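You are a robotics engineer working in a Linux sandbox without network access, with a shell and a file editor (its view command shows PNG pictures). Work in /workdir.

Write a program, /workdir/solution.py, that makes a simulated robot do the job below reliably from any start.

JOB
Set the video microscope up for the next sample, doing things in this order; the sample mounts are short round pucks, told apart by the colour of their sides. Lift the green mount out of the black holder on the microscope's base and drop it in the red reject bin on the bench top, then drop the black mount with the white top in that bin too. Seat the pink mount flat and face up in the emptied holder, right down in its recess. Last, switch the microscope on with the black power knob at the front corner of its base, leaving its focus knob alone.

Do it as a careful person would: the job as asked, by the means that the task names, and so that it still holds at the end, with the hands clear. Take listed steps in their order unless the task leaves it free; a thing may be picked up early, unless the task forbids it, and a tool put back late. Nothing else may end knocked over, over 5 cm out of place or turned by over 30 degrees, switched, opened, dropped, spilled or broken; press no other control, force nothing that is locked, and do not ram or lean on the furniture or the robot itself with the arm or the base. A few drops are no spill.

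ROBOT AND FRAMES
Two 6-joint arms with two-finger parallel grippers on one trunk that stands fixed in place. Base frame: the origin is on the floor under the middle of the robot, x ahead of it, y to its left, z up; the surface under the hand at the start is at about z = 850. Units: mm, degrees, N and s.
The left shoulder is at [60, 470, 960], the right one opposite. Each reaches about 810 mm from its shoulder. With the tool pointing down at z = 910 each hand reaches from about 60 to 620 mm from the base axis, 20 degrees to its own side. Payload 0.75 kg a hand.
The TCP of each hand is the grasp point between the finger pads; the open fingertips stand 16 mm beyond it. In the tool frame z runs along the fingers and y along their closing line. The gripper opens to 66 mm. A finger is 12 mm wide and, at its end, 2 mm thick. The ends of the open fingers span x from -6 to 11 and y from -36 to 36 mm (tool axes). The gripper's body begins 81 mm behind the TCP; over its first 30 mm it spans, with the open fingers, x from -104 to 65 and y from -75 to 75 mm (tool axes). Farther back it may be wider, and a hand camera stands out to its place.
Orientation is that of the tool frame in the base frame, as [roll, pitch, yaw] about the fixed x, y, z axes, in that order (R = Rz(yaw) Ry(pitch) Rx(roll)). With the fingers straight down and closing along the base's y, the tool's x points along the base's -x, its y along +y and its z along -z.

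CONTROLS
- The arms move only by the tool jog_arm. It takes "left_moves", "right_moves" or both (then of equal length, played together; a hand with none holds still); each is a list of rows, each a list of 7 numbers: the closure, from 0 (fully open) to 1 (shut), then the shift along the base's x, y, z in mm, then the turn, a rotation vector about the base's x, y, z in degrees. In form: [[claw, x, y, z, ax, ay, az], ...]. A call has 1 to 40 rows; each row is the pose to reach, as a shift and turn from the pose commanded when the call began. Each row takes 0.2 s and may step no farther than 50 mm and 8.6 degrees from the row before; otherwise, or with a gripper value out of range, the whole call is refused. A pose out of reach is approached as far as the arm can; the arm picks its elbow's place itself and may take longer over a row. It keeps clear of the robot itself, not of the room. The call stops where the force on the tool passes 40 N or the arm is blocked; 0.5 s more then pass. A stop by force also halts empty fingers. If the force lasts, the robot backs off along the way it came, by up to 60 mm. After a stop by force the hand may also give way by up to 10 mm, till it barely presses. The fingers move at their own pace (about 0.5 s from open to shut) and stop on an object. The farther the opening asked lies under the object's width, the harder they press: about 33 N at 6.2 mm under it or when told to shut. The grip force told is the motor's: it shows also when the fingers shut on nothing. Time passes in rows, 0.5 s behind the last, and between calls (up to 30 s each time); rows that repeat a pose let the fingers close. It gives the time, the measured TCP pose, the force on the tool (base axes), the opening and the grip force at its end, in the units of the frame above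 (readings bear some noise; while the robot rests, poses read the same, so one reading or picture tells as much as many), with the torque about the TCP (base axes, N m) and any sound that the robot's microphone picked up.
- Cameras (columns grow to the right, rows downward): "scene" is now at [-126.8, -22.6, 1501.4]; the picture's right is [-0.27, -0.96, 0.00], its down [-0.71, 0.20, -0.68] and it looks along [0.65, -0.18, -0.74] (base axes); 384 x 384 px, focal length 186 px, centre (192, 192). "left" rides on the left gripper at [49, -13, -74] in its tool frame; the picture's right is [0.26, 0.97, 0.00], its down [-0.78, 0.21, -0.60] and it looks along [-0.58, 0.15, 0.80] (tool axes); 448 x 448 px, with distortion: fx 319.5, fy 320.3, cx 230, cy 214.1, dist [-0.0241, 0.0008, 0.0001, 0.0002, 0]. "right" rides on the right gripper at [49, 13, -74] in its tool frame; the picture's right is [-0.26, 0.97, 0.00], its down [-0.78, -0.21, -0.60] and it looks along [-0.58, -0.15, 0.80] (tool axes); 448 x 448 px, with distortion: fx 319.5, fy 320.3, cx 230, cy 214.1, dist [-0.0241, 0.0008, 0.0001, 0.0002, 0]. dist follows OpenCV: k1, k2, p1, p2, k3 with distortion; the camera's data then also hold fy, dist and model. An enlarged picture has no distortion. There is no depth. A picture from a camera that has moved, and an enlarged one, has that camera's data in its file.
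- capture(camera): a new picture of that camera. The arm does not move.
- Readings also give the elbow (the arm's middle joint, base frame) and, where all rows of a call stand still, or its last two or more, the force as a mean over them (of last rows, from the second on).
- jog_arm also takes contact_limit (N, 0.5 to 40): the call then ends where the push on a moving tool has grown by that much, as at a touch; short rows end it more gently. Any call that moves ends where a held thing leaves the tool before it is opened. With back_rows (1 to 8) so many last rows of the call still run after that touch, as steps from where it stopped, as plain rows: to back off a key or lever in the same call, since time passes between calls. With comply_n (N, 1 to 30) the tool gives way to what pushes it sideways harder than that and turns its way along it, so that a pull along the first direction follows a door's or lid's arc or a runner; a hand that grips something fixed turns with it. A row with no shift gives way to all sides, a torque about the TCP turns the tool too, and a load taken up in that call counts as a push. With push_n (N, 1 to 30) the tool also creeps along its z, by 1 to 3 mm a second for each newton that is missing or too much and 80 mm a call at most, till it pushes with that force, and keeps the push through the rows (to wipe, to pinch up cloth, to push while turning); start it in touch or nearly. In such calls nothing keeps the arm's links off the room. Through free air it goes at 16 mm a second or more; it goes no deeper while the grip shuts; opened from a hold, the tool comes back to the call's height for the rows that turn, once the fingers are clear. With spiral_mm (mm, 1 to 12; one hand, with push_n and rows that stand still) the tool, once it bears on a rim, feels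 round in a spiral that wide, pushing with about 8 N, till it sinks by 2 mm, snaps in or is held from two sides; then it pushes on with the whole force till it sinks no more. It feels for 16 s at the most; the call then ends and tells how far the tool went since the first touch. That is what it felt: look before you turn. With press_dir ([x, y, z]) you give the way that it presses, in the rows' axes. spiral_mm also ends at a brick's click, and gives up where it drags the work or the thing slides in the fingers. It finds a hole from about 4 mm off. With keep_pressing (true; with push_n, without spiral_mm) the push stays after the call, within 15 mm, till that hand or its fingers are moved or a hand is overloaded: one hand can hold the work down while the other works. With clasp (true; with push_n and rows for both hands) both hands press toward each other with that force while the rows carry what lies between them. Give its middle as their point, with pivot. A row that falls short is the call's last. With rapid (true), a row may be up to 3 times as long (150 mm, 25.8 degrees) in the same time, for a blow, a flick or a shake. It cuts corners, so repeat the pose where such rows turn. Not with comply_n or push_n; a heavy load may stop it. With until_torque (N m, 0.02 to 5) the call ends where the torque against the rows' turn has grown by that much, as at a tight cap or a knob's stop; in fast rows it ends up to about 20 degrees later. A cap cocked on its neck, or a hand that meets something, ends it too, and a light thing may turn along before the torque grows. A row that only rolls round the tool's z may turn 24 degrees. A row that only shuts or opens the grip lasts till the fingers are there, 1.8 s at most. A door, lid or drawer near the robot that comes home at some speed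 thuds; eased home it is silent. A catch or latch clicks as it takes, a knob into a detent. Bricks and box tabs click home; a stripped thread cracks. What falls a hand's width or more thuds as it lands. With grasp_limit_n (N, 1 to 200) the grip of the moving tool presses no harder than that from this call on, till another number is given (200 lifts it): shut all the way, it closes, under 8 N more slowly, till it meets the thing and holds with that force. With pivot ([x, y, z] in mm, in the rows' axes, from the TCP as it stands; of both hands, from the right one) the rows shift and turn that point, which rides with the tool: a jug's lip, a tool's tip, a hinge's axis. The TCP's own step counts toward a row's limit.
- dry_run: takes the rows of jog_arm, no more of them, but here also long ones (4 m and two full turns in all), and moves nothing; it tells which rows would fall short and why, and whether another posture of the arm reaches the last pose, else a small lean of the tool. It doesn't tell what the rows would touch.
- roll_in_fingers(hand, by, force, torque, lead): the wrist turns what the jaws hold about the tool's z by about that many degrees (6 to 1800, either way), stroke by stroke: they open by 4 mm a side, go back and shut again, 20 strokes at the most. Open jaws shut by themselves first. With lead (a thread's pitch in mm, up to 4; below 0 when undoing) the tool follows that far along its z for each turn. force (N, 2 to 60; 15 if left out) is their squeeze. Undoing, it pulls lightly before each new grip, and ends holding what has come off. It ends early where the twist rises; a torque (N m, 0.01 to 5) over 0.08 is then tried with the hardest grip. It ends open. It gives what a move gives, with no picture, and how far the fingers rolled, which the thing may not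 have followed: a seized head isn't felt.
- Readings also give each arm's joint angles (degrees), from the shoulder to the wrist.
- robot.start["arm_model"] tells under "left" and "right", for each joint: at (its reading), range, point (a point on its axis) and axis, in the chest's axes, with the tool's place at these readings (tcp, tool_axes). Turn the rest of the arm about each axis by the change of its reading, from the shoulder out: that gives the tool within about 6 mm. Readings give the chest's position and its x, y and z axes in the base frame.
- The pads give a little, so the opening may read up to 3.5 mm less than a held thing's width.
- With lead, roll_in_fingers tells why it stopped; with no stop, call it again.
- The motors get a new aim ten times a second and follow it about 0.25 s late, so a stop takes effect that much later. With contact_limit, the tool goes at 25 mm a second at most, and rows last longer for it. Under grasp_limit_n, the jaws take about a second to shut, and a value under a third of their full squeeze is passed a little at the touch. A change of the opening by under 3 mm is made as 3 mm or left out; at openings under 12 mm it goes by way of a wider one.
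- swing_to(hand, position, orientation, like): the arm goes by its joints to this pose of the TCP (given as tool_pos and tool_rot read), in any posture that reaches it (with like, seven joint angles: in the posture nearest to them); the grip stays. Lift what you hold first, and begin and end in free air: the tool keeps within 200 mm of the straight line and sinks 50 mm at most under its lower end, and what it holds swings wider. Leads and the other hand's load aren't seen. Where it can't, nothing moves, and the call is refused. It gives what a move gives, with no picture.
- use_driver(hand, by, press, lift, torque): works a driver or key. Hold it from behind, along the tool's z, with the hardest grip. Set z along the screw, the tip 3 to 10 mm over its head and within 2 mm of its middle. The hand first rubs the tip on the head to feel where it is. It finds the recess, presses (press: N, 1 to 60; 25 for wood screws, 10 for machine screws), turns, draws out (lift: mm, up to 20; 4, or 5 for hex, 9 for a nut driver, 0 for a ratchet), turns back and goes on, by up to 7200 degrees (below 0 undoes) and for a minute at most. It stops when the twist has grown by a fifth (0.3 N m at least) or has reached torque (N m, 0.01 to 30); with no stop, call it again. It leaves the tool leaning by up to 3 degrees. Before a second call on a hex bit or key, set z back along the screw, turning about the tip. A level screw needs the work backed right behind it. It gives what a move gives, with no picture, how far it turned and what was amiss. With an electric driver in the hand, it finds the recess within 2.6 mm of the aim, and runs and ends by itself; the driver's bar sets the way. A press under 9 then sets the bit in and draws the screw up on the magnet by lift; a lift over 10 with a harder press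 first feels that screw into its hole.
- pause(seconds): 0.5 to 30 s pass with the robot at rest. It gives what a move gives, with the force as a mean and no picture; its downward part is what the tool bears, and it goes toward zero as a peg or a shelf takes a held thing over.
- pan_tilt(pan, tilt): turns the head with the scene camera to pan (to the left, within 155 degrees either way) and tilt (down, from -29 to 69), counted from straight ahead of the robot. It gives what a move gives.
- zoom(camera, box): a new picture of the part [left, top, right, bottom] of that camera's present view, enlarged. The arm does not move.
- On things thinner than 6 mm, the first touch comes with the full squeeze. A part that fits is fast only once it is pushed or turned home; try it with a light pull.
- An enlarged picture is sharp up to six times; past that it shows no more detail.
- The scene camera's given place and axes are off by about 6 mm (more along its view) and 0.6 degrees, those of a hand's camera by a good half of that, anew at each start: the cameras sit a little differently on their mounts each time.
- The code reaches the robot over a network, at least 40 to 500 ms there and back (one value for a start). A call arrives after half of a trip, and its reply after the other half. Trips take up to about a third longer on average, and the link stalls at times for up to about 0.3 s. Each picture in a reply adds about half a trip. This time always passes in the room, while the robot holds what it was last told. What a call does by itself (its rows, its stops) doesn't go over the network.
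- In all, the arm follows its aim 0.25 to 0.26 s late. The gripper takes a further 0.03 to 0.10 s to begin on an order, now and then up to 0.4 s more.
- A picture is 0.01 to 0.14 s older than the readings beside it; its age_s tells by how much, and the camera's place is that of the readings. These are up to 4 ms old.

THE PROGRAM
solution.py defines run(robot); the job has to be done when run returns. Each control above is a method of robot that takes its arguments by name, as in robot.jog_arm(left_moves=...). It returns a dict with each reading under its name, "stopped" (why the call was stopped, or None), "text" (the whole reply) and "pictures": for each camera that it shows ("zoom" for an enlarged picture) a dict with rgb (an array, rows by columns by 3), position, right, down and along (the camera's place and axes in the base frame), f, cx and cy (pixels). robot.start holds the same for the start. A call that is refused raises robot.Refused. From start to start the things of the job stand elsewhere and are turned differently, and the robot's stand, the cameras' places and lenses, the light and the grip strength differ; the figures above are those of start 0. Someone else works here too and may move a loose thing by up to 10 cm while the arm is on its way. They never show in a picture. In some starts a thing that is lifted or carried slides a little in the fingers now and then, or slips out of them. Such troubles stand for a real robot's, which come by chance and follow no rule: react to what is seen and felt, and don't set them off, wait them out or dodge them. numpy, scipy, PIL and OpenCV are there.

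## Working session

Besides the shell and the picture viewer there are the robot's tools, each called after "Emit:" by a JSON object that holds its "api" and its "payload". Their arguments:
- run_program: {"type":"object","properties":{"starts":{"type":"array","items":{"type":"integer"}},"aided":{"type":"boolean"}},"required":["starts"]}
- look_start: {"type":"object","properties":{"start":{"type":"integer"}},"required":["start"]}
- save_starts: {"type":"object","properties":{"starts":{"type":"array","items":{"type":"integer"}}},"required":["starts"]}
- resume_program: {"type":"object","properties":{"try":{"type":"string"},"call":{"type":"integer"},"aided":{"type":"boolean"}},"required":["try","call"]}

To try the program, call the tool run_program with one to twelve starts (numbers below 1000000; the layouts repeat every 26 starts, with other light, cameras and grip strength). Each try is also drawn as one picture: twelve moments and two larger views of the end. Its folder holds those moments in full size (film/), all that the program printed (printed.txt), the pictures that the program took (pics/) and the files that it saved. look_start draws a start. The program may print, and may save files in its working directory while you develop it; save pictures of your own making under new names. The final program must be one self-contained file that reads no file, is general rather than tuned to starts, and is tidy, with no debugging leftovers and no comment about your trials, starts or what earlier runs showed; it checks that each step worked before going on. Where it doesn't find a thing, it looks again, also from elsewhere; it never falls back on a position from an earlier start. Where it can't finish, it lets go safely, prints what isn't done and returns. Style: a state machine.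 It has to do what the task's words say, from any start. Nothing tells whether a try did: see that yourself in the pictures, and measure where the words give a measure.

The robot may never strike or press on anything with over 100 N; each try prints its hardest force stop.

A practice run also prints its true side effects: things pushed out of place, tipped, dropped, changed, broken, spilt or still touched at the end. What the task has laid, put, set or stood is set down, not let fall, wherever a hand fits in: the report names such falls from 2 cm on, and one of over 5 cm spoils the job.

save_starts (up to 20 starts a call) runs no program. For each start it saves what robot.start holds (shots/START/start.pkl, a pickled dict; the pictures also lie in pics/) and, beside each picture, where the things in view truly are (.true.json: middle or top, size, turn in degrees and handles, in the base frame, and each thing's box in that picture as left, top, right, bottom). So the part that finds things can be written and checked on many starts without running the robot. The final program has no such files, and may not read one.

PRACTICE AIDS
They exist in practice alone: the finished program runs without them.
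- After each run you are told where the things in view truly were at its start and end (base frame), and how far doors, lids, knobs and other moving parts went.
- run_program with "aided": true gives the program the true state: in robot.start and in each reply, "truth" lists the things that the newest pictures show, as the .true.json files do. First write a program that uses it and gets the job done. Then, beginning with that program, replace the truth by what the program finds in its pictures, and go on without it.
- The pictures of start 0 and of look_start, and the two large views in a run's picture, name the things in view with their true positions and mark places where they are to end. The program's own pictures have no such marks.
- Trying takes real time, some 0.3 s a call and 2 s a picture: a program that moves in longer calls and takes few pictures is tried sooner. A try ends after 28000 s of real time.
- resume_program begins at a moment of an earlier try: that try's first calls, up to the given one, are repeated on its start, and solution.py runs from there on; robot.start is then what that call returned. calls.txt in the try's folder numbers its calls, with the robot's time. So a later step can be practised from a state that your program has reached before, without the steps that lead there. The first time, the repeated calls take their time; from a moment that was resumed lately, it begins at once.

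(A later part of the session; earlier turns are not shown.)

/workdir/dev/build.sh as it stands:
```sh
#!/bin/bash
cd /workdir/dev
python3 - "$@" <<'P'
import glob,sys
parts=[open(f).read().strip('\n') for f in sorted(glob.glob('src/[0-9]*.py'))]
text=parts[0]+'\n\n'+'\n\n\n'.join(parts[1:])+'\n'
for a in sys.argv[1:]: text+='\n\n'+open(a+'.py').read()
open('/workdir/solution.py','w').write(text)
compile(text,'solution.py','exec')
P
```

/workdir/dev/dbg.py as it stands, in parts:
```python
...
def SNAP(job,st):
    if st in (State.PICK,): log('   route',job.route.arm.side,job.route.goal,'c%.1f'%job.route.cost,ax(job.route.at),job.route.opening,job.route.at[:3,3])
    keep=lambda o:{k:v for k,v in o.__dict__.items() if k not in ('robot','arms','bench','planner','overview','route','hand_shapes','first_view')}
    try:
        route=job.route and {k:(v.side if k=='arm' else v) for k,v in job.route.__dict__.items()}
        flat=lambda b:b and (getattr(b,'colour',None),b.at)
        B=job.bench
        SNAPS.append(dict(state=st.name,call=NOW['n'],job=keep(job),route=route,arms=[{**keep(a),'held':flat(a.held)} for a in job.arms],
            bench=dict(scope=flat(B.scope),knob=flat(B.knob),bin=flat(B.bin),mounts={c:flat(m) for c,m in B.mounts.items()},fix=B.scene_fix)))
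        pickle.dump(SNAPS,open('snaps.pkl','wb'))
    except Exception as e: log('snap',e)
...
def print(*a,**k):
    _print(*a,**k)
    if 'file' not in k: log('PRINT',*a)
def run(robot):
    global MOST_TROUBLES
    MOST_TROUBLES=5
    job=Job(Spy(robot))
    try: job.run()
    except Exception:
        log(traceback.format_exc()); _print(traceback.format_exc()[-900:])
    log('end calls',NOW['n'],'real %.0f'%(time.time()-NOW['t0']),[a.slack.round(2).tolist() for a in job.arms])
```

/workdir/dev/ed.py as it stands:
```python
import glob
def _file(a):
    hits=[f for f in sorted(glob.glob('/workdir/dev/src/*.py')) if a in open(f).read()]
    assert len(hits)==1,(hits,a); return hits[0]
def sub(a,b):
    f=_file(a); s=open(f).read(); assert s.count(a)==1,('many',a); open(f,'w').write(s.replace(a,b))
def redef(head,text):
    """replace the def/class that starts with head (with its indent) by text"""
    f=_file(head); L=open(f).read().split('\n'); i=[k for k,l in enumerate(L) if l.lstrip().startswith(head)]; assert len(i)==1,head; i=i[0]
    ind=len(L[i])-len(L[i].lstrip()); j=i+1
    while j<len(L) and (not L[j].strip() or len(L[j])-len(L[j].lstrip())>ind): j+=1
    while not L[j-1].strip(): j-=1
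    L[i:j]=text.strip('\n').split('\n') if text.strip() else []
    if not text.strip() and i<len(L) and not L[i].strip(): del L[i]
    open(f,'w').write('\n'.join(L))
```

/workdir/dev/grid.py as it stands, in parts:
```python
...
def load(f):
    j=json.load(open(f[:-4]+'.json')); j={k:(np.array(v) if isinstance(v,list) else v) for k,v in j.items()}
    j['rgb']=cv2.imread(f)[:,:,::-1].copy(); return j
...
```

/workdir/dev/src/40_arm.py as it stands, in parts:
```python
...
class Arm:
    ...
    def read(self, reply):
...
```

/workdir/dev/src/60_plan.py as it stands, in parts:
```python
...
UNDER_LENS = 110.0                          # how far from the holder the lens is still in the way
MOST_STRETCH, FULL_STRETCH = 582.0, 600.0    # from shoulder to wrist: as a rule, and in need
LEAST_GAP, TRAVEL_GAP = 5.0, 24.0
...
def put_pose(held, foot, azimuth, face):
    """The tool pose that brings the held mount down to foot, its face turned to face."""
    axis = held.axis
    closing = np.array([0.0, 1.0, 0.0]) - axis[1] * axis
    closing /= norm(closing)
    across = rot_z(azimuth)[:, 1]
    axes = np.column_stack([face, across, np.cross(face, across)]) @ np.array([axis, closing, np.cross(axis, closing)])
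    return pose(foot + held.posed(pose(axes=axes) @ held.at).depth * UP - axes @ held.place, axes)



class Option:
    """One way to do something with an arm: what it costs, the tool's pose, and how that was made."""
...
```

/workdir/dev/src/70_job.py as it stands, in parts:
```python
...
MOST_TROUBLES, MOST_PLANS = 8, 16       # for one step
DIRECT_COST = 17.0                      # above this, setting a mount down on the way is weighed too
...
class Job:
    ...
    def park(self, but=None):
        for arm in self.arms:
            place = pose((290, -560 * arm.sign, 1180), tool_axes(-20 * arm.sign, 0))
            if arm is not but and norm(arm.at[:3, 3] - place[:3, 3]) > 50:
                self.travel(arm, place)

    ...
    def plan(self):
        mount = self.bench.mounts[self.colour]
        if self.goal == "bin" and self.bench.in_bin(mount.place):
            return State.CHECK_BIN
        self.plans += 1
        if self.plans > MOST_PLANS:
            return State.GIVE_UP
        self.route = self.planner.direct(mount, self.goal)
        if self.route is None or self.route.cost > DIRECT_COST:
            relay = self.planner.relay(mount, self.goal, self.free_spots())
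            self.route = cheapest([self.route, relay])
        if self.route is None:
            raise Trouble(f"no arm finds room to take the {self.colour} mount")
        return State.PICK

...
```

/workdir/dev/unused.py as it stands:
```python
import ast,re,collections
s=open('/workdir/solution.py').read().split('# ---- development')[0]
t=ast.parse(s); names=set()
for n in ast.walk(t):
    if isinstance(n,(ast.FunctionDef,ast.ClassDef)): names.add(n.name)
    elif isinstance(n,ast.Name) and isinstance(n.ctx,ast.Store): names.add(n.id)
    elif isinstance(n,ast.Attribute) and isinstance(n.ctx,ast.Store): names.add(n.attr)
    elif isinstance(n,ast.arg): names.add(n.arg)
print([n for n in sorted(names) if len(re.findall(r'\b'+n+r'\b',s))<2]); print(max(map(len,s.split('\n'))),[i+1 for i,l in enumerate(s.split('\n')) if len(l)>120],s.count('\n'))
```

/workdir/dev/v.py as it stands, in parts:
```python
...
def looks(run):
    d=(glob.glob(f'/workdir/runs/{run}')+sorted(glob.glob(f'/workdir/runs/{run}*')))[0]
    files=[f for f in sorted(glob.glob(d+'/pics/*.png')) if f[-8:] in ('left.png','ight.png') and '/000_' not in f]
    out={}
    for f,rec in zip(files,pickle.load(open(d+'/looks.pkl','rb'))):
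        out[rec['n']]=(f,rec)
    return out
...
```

View /workdir/runs/021_start89/film.png

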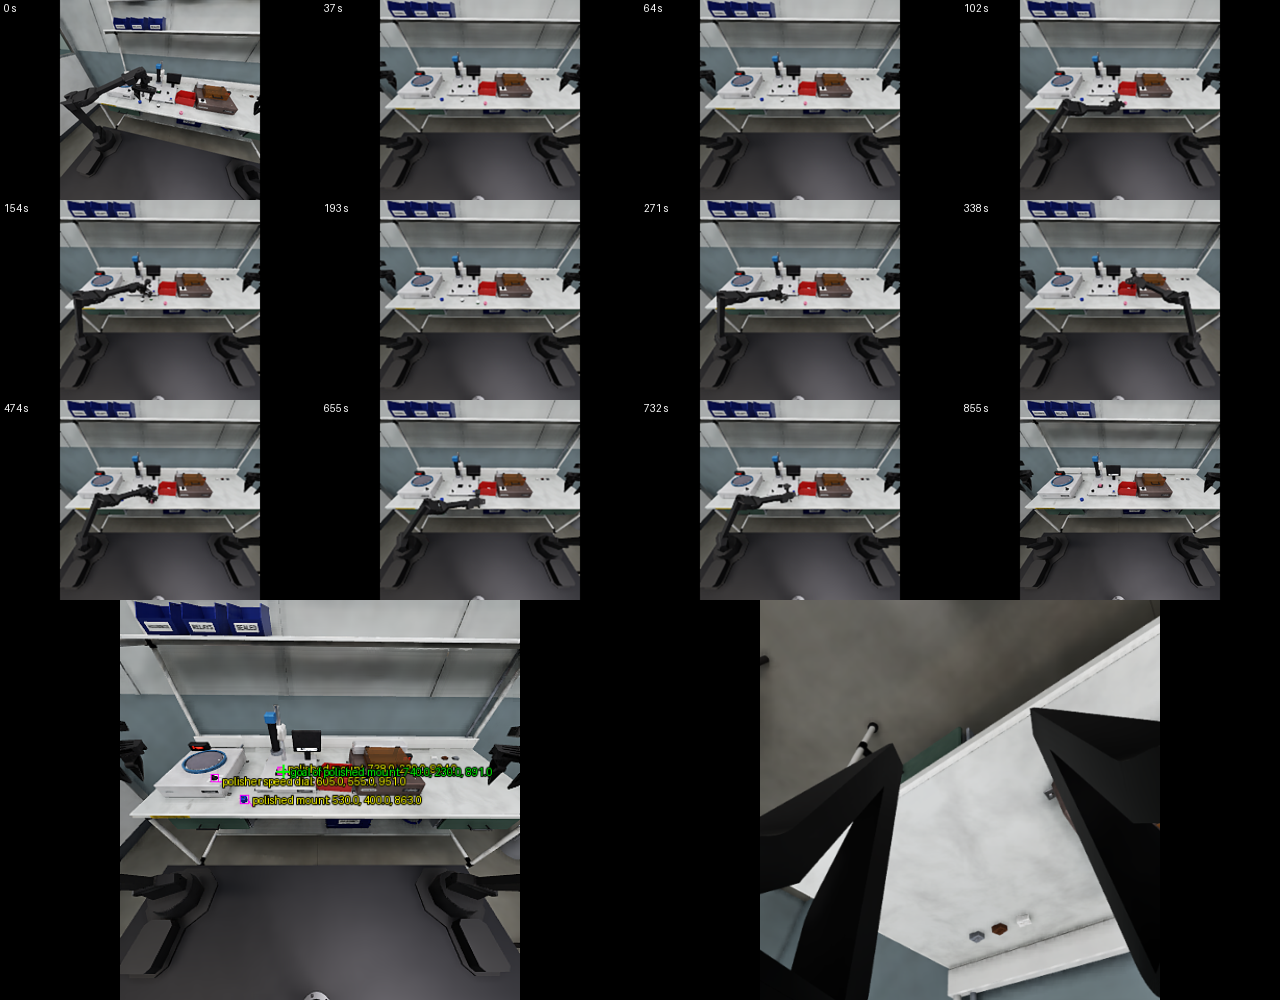

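```bash
cd /workdir/runs; python3 - <<'P'
import pickle
for s in (78,81,84,89):
    R=pickle.load(open(f'021_start{s}/looks.pkl','rb'))
    out=[]
    for r in R:
        for t in r['truth'] or []:
            if t['name']=='polished mount' and t['centre'][2]>895 and t['centre'][2]<910: out.append((t['centre'],t.get('tilt')))
    print(s,out[-1:])
P
grep -v "  mv \|  open \|snap " 021_start81/log.txt | cut -c1-135 | grep -n -B14 -A3 "let go"; cat /workdir/dev/src/30_vision.py
```

```text
78 [([589.0, -22.0, 904.0], 0)]
81 [([589.0, 279.0, 904.0], 0)]
84 [([590.0, 182.0, 904.0], 0)]
89 [([738.0, 229.0, 904.0], 0)]
46-  130    mount#77 black black [360.3 110.5 862.2] z1.000
47-  138 == CARRY call 81 step 1 real 221
48-  140   look#83 l anch False corr [ 0.1 -0.3  0.7 -0.2 -0.2 -0. ] held 0.88 [1.  0.4 9.3] tilt 0.3 at [-224.4 -171.4   57. ]
49-  140 == DROP call 83 step 1 real 224
50-  147   look#87 l anch False corr [-0.  -0.2 -0.1 -0.2 -0.2 -0. ] held 0.33 [1.  0.4 9.3] tilt 25.5 at [-159.8 -336.3  147.6]
51-  147    bin#88 [421.  -42.9 850. ] 96
52-  153   SOUND ['heard: thud']
53-  154 == CHECK_BIN call 92 step 1 real 256
54-  159   look#95 l anch False corr [ 0.1  0.1  0.4 -0.1 -0.1 -0. ] 
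55-  159    inbin#95 False
56-  165   look#98 l anch False corr [-0.  -0.2  0.1 -0.  -0.   0. ] 
57-  165    inbin#98 False
58-  172    bin#102 [421.  -42.7 850. ] 96
59-  172    scan scope [585.1 282.9 850. ] ['pink [302.9 -23.6 863. ] z-1.000', 'blue [375.3 452.6 863. ] z1.000']
60:  172 PRINT The black mount was let go in the bin and lies nowhere else, though it is not seen there.
61-  172 == LOOK call 102 step 2 real 290
62-  172    bin#103 [421.2 -42.8 850. ] 96
63-  172    mount#104 pink pink [302.9 -23.5 863. ] z-1.000
# ------------------------------------------------------------------------------------------
# Seeing: colour tests, and fitting the outlines of solids to a picture
# ------------------------------------------------------------------------------------------

def has_colour(colour, rgb, loosely=False):
    """Tests white-balanced pixels (the bench is about 1) for a colour; loosely allows for gloss and shade."""
    r, g, b = rgb[..., 0], rgb[..., 1], rgb[..., 2]
    most, least = np.maximum(np.maximum(r, g), b), np.minimum(np.minimum(r, g), b)
    if colour == "black":
        return (most < (0.56 if loosely else 0.33)) & (most - least < 0.07 + 0.02 * loosely)
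    if colour == "white":
        return (least > (0.5 if loosely else 0.72)) & (most - least < 0.14)
    if colour == "green":
        if loosely:
            return (g > 1.15 * r + 0.015) & (g > 1.06 * b + 0.01)
        return (g > 1.35 * r + 0.03) & (g > 1.15 * b + 0.02)
    if colour == "pink":
        if loosely:
            return (r > 1.1 * g + 0.02) & (b > g + 0.07 * (r - g)) & (b < r) & (r > 0.12)
        return (r > 1.17 * g + 0.02) & (b > g + 0.12 * (r - g) + 0.008) & (b < r) & (r > 0.2)
    if colour == "red":
        return (r > (1.25 if loosely else 1.5) * g + 0.04) & (np.abs(g - b) < 0.12 * (r - g) + 0.015) & (r > 0.13)
    if colour == "blue":
        return (b > (1.3 if loosely else 1.7) * r + 0.05) & (b > (1.3 if loosely else 1.6) * g + 0.03)
    raise ValueError(colour)


class View(Body):
    """A picture with its camera; at is the camera's pose (right, down, along)."""

    def __init__(self, picture):
        axes = np.column_stack([picture["right"], picture["down"], picture["along"]])
        super().__init__([], pose(picture["position"], Rotation.from_matrix(axes).as_matrix()))
        self.focal = np.array([picture["f"], picture.get("fy", picture["f"])], float)
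        self.centre = np.array([picture["cx"], picture["cy"]], float) - 0.5
        self.dist = np.array(picture.get("dist", np.zeros(5)), float)
        rgb = np.asarray(picture["rgb"], np.float32)
        self.size = np.array(rgb.shape[1::-1])
        sample = rgb[::3, ::3].reshape(-1, 3)
        low, high = np.percentile(sample.min(axis=1), [86, 97])
        bright = sample[(sample.min(axis=1) >= low) & (sample.min(axis=1) <= high)]
        self.rgb = rgb / np.maximum(np.median(bright, axis=0), 1)
        self.riders = []        # bodies that move with the camera, posed in its frame
        self.anchored = False   # whether its pose has been fitted to the microscope
        self.held_score = 0.0   # how well it shows the mount in the fingers

    def riding(self):
        return [Body(rider.solids, self.at @ rider.at) for rider in self.riders]

    def to_pixels(self, flat):
        k1, k2, p1, p2, k3 = self.dist
        x, y = flat[..., 0], flat[..., 1]
        rr = np.minimum(x * x + y * y, 4.0)
        radial = 1 + rr * (k1 + rr * (k2 + rr * k3))
        bent = np.stack([x * radial + 2 * p1 * x * y + p2 * (rr + 2 * x * x),
                         y * radial + 2 * p2 * x * y + p1 * (rr + 2 * y * y)], axis=-1)
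        return bent * self.focal + self.centre

    def project(self, points):
        local = self.local(points)
        return self.to_pixels(local[..., :2] / np.maximum(local[..., 2:], 1.0))

    def shows(self, points, border=0):
        pixels = self.project(points)
        return np.all((pixels >= border) & (pixels <= self.size - 1 - border), axis=-1)

    def visible(self, points, bodies, margin=0.0):
        """Which of the points are in the picture with none of the bodies, grown by margin, before them."""
        seen = self.shows(points, border=2) & (self.local(points)[:, 2] > 1)
        for body in bodies + self.riding():
            for piece in body.solids:
                seen &= piece.entry(body.local(self.place), (points - self.place) @ body.at[:3, :3], margin) >= 1
        return seen

    def ray(self, pixels):
        pixels = np.asarray(pixels, float)
        flat = (pixels - self.centre) / self.focal
        for _ in range(4):
            flat = flat + (pixels - self.to_pixels(flat)) / self.focal
        direction = np.concatenate([flat, np.ones_like(flat[..., :1])], axis=-1) @ self.at[:3, :3].T
        return direction / np.linalg.norm(direction, axis=-1, keepdims=True)

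    def on_level(self, pixel, z):
        """Where the ray through the pixel meets the height z; None if it never does."""
        direction = self.ray(pixel)
        length = (z - self.place[2]) / direction[2] if abs(direction[2]) > 1e-3 else -1
        return self.place + length * direction if length > 0 else None

    def scale(self, point):
        """Pixels per mm at that point."""
        return self.focal[0] / max(float((point - self.place) @ self.at[:3, 2]), 1.0)

    def colours_at(self, pixels):
        pixels = np.asarray(pixels, np.float32)
        return cv2.remap(self.rgb, pixels[..., 0], pixels[..., 1], cv2.INTER_LINEAR,
                         borderMode=cv2.BORDER_REPLICATE)

    def patches(self, colour, least_area):
        """The connected patches of that colour, largest first, as arrays of pixels."""
        mask = has_colour(colour, cv2.GaussianBlur(self.rgb, (0, 0), 0.8)).astype(np.uint8)
        for rider in self.riding():
            for solid in rider.solids:
                hull = cv2.convexHull(self.project(apply(rider.at, solid.corners)).astype(np.int32))
                cv2.fillConvexPoly(mask, hull, 0)
                cv2.polylines(mask, [hull], True, 0, 8)
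        mask = cv2.morphologyEx(mask, cv2.MORPH_OPEN, np.ones((3, 3), np.uint8))
        count, labels, stats, _ = cv2.connectedComponentsWithStats(mask)
        large = [i for i in range(1, count) if stats[i, cv2.CC_STAT_AREA] >= least_area]
        found = [np.argwhere(labels == i)[:, ::-1].astype(float) for i in large]
        return sorted(found, key=len, reverse=True)

    def outline(self, body, solid, bodies):
        """Points (base frame) along the visible outline of a solid, with outward picture normals."""
        corners = apply(body.at, solid.corners)
        local = self.local(corners)
        nothing = np.zeros((0, 3)), np.zeros((0, 2))
        if local[:, 2].min() < 8:
            return nothing
        flat = local[:, :2] / local[:, 2:] * self.focal[0]
        ring = cv2.convexHull(flat.astype(np.float32), returnPoints=False).ravel()
        start, end = ring, np.roll(ring, -1)
        sides = flat[end] - flat[start]
        lengths = np.linalg.norm(sides, axis=1) + 1e-9
        ends = np.cumsum(lengths)
        gap = max(np.clip(ends[-1] / 60, 2.5, 6.0), ends[-1] / 500)
        along = np.arange(gap / 2, ends[-1], gap)
        side = np.searchsorted(ends, along)
        part = 1 - (ends[side] - along) / lengths[side]
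        near, far = local[start[side], 2], local[end[side], 2]
        part = part * near / (part * near + (1 - part) * far)
        points = corners[start[side]] + part[:, None] * (corners[end[side]] - corners[start[side]])
        normals = np.column_stack([sides[side, 1], -sides[side, 0]]) / lengths[side, None]
        keep = self.shows(points, border=4)
        beside = points + (normals @ self.at[:3, :2].T) * near[:, None] * 2.5 / self.focal[0]
        for other, margin in [(b, -0.3) for b in bodies] + [(b, 1.5) for b in self.riding()]:
            eye = other.local(self.place)
            rays, past = (points - self.place) @ other.at[:3, :3], (beside - self.place) @ other.at[:3, :3]
            for piece in other.solids:
                if piece is not solid and keep.any():
                    keep[keep] = piece.entry(eye, rays[keep], margin) >= 1
                    if piece.colour == solid.colour:
                        keep[keep] = np.isinf(piece.entry(eye, past[keep]))
        return points[keep], normals[keep]

    def render(self, body, bodies):
        """A grid of pixels over the body's place in the picture: the pixels, the colour of the
        foremost solid at each, where that is the body, and where the body is, hidden or not."""
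        corners = np.clip(self.project(body.corners), -self.size, 2 * self.size)
        low, high = corners.min(axis=0), corners.max(axis=0)
        grid = np.linspace(low - 0.15 * (high - low), high + 0.15 * (high - low), 44)
        pixels = np.stack(np.meshgrid(grid[:, 0], grid[:, 1]), axis=-1).reshape(-1, 2)
        rays = self.ray(pixels)
        nearest, front = np.full(len(rays), np.inf), np.full(len(rays), "", "U8")
        covered, own = np.zeros(len(rays), bool), np.zeros(len(rays), bool)
        others = [(b, 0.0) for b in bodies if b is not body] + [(b, 1.0) for b in self.riding()]
        for other, margin in [(body, 0.0)] + others:
            for piece in other.solids:
                depth = piece.entry(other.local(self.place), rays @ other.at[:3, :3], margin)
                first = depth < nearest
                nearest[first], own[first] = depth[first], other is body
                front[first] = piece.colour or ("black" if margin else "")
                covered |= first & (other is body)
        return pixels, front, own, covered

    def likeness(self, body, bodies):
        """How well the picture shows the body where it is posed, from 1 down, and which share of
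        the body is in sight."""
        pixels, front, own, covered = self.render(body, bodies)
        colours = self.colours_at(pixels[None])[0]
        inside = np.all((pixels >= 0) & (pixels <= self.size - 1), axis=1)
        main, seen = body.solids[0].colour, own & inside
        spill = (inside & ~own & (front != main) & has_colour(main, colours)).sum()
        scores = []
        for colour in set(front[seen]):
            part = seen & (front == colour)
            if colour == main or part.sum() > 0.2 * seen.sum():
                scores.append((part & has_colour(colour, colours, loosely=True)).sum()
                              / (part.sum() + spill * (colour == main)))
        return min(scores, default=0.0) * (main in front[seen]), seen.sum() / max(covered.sum(), 1)

    def centre_on(self, body, bodies, patch):
        """Slides the body on its level until its main colour lies on the patch."""
        for _ in range(2):
            pixels, front, own, _ = self.render(body, bodies)
            shown = own & (front == body.solids[0].colour) & np.all((pixels >= 0) & (pixels < self.size), axis=1)
            if shown.any():
                pixel = self.project(body.place) + patch.mean(axis=0) - pixels[shown].mean(axis=0)
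                place = self.on_level(pixel, body.place[2])
                if place is not None:
                    body.at = pose(place, body.at[:3, :3])

    def turned_onto(self, body, span=9.0):
        """The camera's pose, turned by up to span so that the body's outline fits the picture best."""
        tilts, rolls = np.linspace(-span, span, 25), np.linspace(-span, span, 7)
        turns = Rotation.from_rotvec(box(tilts, tilts, rolls), degrees=True).as_matrix()
        scores = np.zeros(len(turns))
        for solid in body.solids:
            points, normals = self.outline(body, solid, [body]) if solid.colour else ([], [])
            if len(points):
                mask = cv2.GaussianBlur(has_colour(solid.colour, self.rgb).astype(np.float32), (0, 0), 1.5)
                local = self.local(points[::2]) @ turns
                pixels = self.to_pixels(local[..., :2] / np.maximum(local[..., 2:], 1.0))
                inner, outer = (cv2.remap(mask, (pixels + side * normals[::2]).astype(np.float32), None,
                                          cv2.INTER_NEAREST, borderMode=cv2.BORDER_REPLICATE) for side in (-3, 3))
                scores += (inner - outer).sum(axis=1) / np.sqrt(len(points))
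        return self.at @ pose(axes=turns[scores.argmax()])

    def find_edges(self, points, normals, solid, reach):
        """Along each normal, the step out of the solid's colour: (found, pixels)."""
        pixels, colour = self.project(points), solid.colour
        fringe = int(2 * solid.gloss * self.scale(points.mean(axis=0)))
        offsets = np.arange(-reach - 4 - fringe / 2, reach + 4.25, 0.5)
        lines = pixels[:, None] + offsets[None, :, None] * normals[:, None]
        aside = normals[:, None, ::-1] * (1, -1)
        profile = sum(self.colours_at(lines + side * aside) for side in (-1, 0, 1)) / 3

        def at(values, step):
            return values[:, 8 + fringe + step:len(offsets) - 8 + step]

        inner, outer = (sum(at(profile, side * k) for k in (5, 6, 7)) / 3 for side in (-1, 1))
        deep = sum(at(profile, -k - fringe) for k in (5, 6, 7)) / 3
        contrast = np.linalg.norm(outer - inner, axis=2)
        before, slope, after = (np.linalg.norm(at(profile, k + 2) - at(profile, k - 2), axis=2) for k in (-1, 0, 1))
        steps = (slope >= before) & (slope > after) & (slope > 0.4 * contrast) & (contrast > (0.1 if fringe else 0.2))
        steps &= has_colour(colour, deep, loosely=True)
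        if colour == "white":
            steps &= outer.sum(axis=2) < inner.sum(axis=2)
        elif colour == "black":
            steps &= (outer.sum(axis=2) > 1.5 * deep.sum(axis=2)) & ~has_colour(colour, outer)
        else:
            steps &= ~has_colour(colour, outer)
        steps &= np.all((at(lines, 0) > 3) & (at(lines, 0) < self.size - 4), axis=2)
        offsets = at(offsets[None], 0)[0]
        merit = slope / (1 + np.square(offsets / reach)) if solid.gloss else reach + 1 - np.abs(offsets)
        chosen = np.arange(len(points)), np.where(steps, merit, -1).argmax(axis=1)
        before, slope, after = before[chosen], slope[chosen], after[chosen]
        peak = np.clip(0.25 * (after - before) / (2 * slope - before - after + 1e-6), -0.25, 0.25)
        return steps[chosen], pixels + (offsets[chosen[1]] + peak)[:, None] * normals

    def fit(self, shown, bodies, free, reaches, begin_at=None):
        """Moves what is in free (body or view: covariance of its pose) until the coloured solids of
        the bodies in shown have their outlines on the picture's edges. bodies may hide them."""
        order = list(free)
        priors = [body.at.copy() for body in order]
        bodies = bodies + [body for body in shown if body not in bodies]
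        if begin_at is not None:
            self.at = begin_at
        belief = np.zeros((6 * len(order),) * 2)
        for i, body in enumerate(order):
            belief[6 * i:6 * i + 6, 6 * i:6 * i + 6] = np.linalg.inv(free[body])
        for reach in reaches:
            edges, expected = [], 0
            for body in shown:
                for solid in body.solids:
                    if solid.colour:
                        points, normals = self.outline(body, solid, bodies)
                        if len(points):
                            found, pixels = self.find_edges(points, normals, solid, reach)
                            edges.append((body, body.local(points[found]), normals[found], pixels[found]))
                            expected += len(points)
            for _ in range(4):
                information, hits = belief.copy(), 0
                pull = belief @ np.concatenate([step_between(b.at, p) for b, p in zip(order, priors)])
                for body, local, normals, pixels in edges:
                    points = apply(body.at, local)
                    miss = np.sum((pixels - self.project(points)) * normals, axis=1)
                    seen = self.local(points)
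                    slope = np.column_stack([normals, -np.sum(normals * seen[:, :2], axis=1) / seen[:, 2]])
                    slope = (slope * self.focal[0] / seen[:, 2:]) @ self.at[:3, :3].T
                    jacobian = np.zeros((len(points), len(pull)))
                    for i, other in enumerate(order):
                        if other is body or other is self:
                            lever = np.radians(np.cross(points - other.place, slope))
                            sign = -1 if other is self else 1
                            jacobian[:, 6 * i:6 * i + 6] = sign * np.hstack([slope, lever])
                    weight = 0.5 / (1 + np.square(miss / (0.4 * reach))) ** 2
                    information += jacobian.T @ (jacobian * weight[:, None])
                    pull += jacobian.T @ (weight * miss)
                    hits += np.sum(np.abs(miss) < 1.0 + 0.35 * self.scale(body.place))
                step = np.linalg.solve(information, pull)
                for i, body in enumerate(order):
                    body.at = nudged(body.at, step[6 * i:6 * i + 6])
        remaining = np.linalg.inv(information)
        steps = np.concatenate([step_between(b.at, p) for b, p in zip(order, priors)])
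        return Match(hits, expected, np.sqrt(steps @ belief @ steps),
                     {body: remaining[6 * i:6 * i + 6, 6 * i:6 * i + 6] for i, body in enumerate(order)})


class Match:
    """What a fit found: how many outline points lie on edges and how many were expected; how many
    standard deviations it moved things; and the covariances that remain."""

    def __init__(self, hits, expected, surprise, doubts):
        self.hits, self.expected, self.surprise, self.doubts = hits, expected, surprise, doubts
        self.share = hits / max(expected, 12)
```

```bash
cd /workdir/dev; cp -r src src_old6; python3 - <<'P'
from ed import *
sub("""        if self.route is None or self.route.cost > DIRECT_COST:
            relay =""","""        if self.route is None or self.route.cost > DIRECT_COST:
            self.park()
            relay =""")
sub("""axes @ held.place, axes)



class Option""","""axes @ held.place, axes)


class Option""")
sub("582.0, 600.0    # from","582.0, 600.0   # from")
s=open('dbg.py').read()
s=s.replace("    global MOST_TROUBLES\n    MOST_TROUBLES=5\n","")
s=s.replace("for k,v in job.route.__dict__.items()}","for k,v in job.route.__dict__.items() if k!='there'}")
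open('dbg.py','w').write(s)
P
./build.sh dbg; python3 unused.py; cat sumry.py
```

```text
['calibrate', 'carry', 'check_bin', 'give_up', 'pick', 'plan', 'recover', 'survey', 'switch_on']
120 [] 1989
import glob,re,sys,pickle
for d in sorted(glob.glob(f'/workdir/runs/{sys.argv[1]}_*'),key=lambda d:int(d.split('start')[1])):
    txt=open(d+'/log.txt').read(); out=[]
    for l in txt.split('\n'):
        if m:=re.search(r'route (\w)\w+ (\w+) c([\d.]+)',l): out.append(m[1]+m[2][:2]+m[3][:-2])
        elif m:=re.search(r'(inbin|seated)#(\d+) (\w)',l): out.append(m[1][0]+m[3]+('' if m[3]=='T' else m[2]))
        elif 'PRINT' in l and 'job is done' not in l: out.append('['+l[12:70]+']')
        elif 'STOP' in l or 'Traceback' in l: out.append('{'+l[:70]+'}')
    # mounts truly seen in the bin
    L=pickle.load(open(d+'/looks.pkl','rb')); most=0
    for r in L:
        T=r['truth'] or []; b=[t for t in T if t['name']=='reject bin']
        if b: most=max(most,sum(t['name']=='rough mount' and abs(t['centre'][0]-b[0]['centre'][0])<105 and abs(t['centre'][1]-b[0]['centre'][1])<105 and 864<t['centre'][2]<900 for t in T))
    print(d.split('start')[1],' '.join(out),'inbin',most)
```

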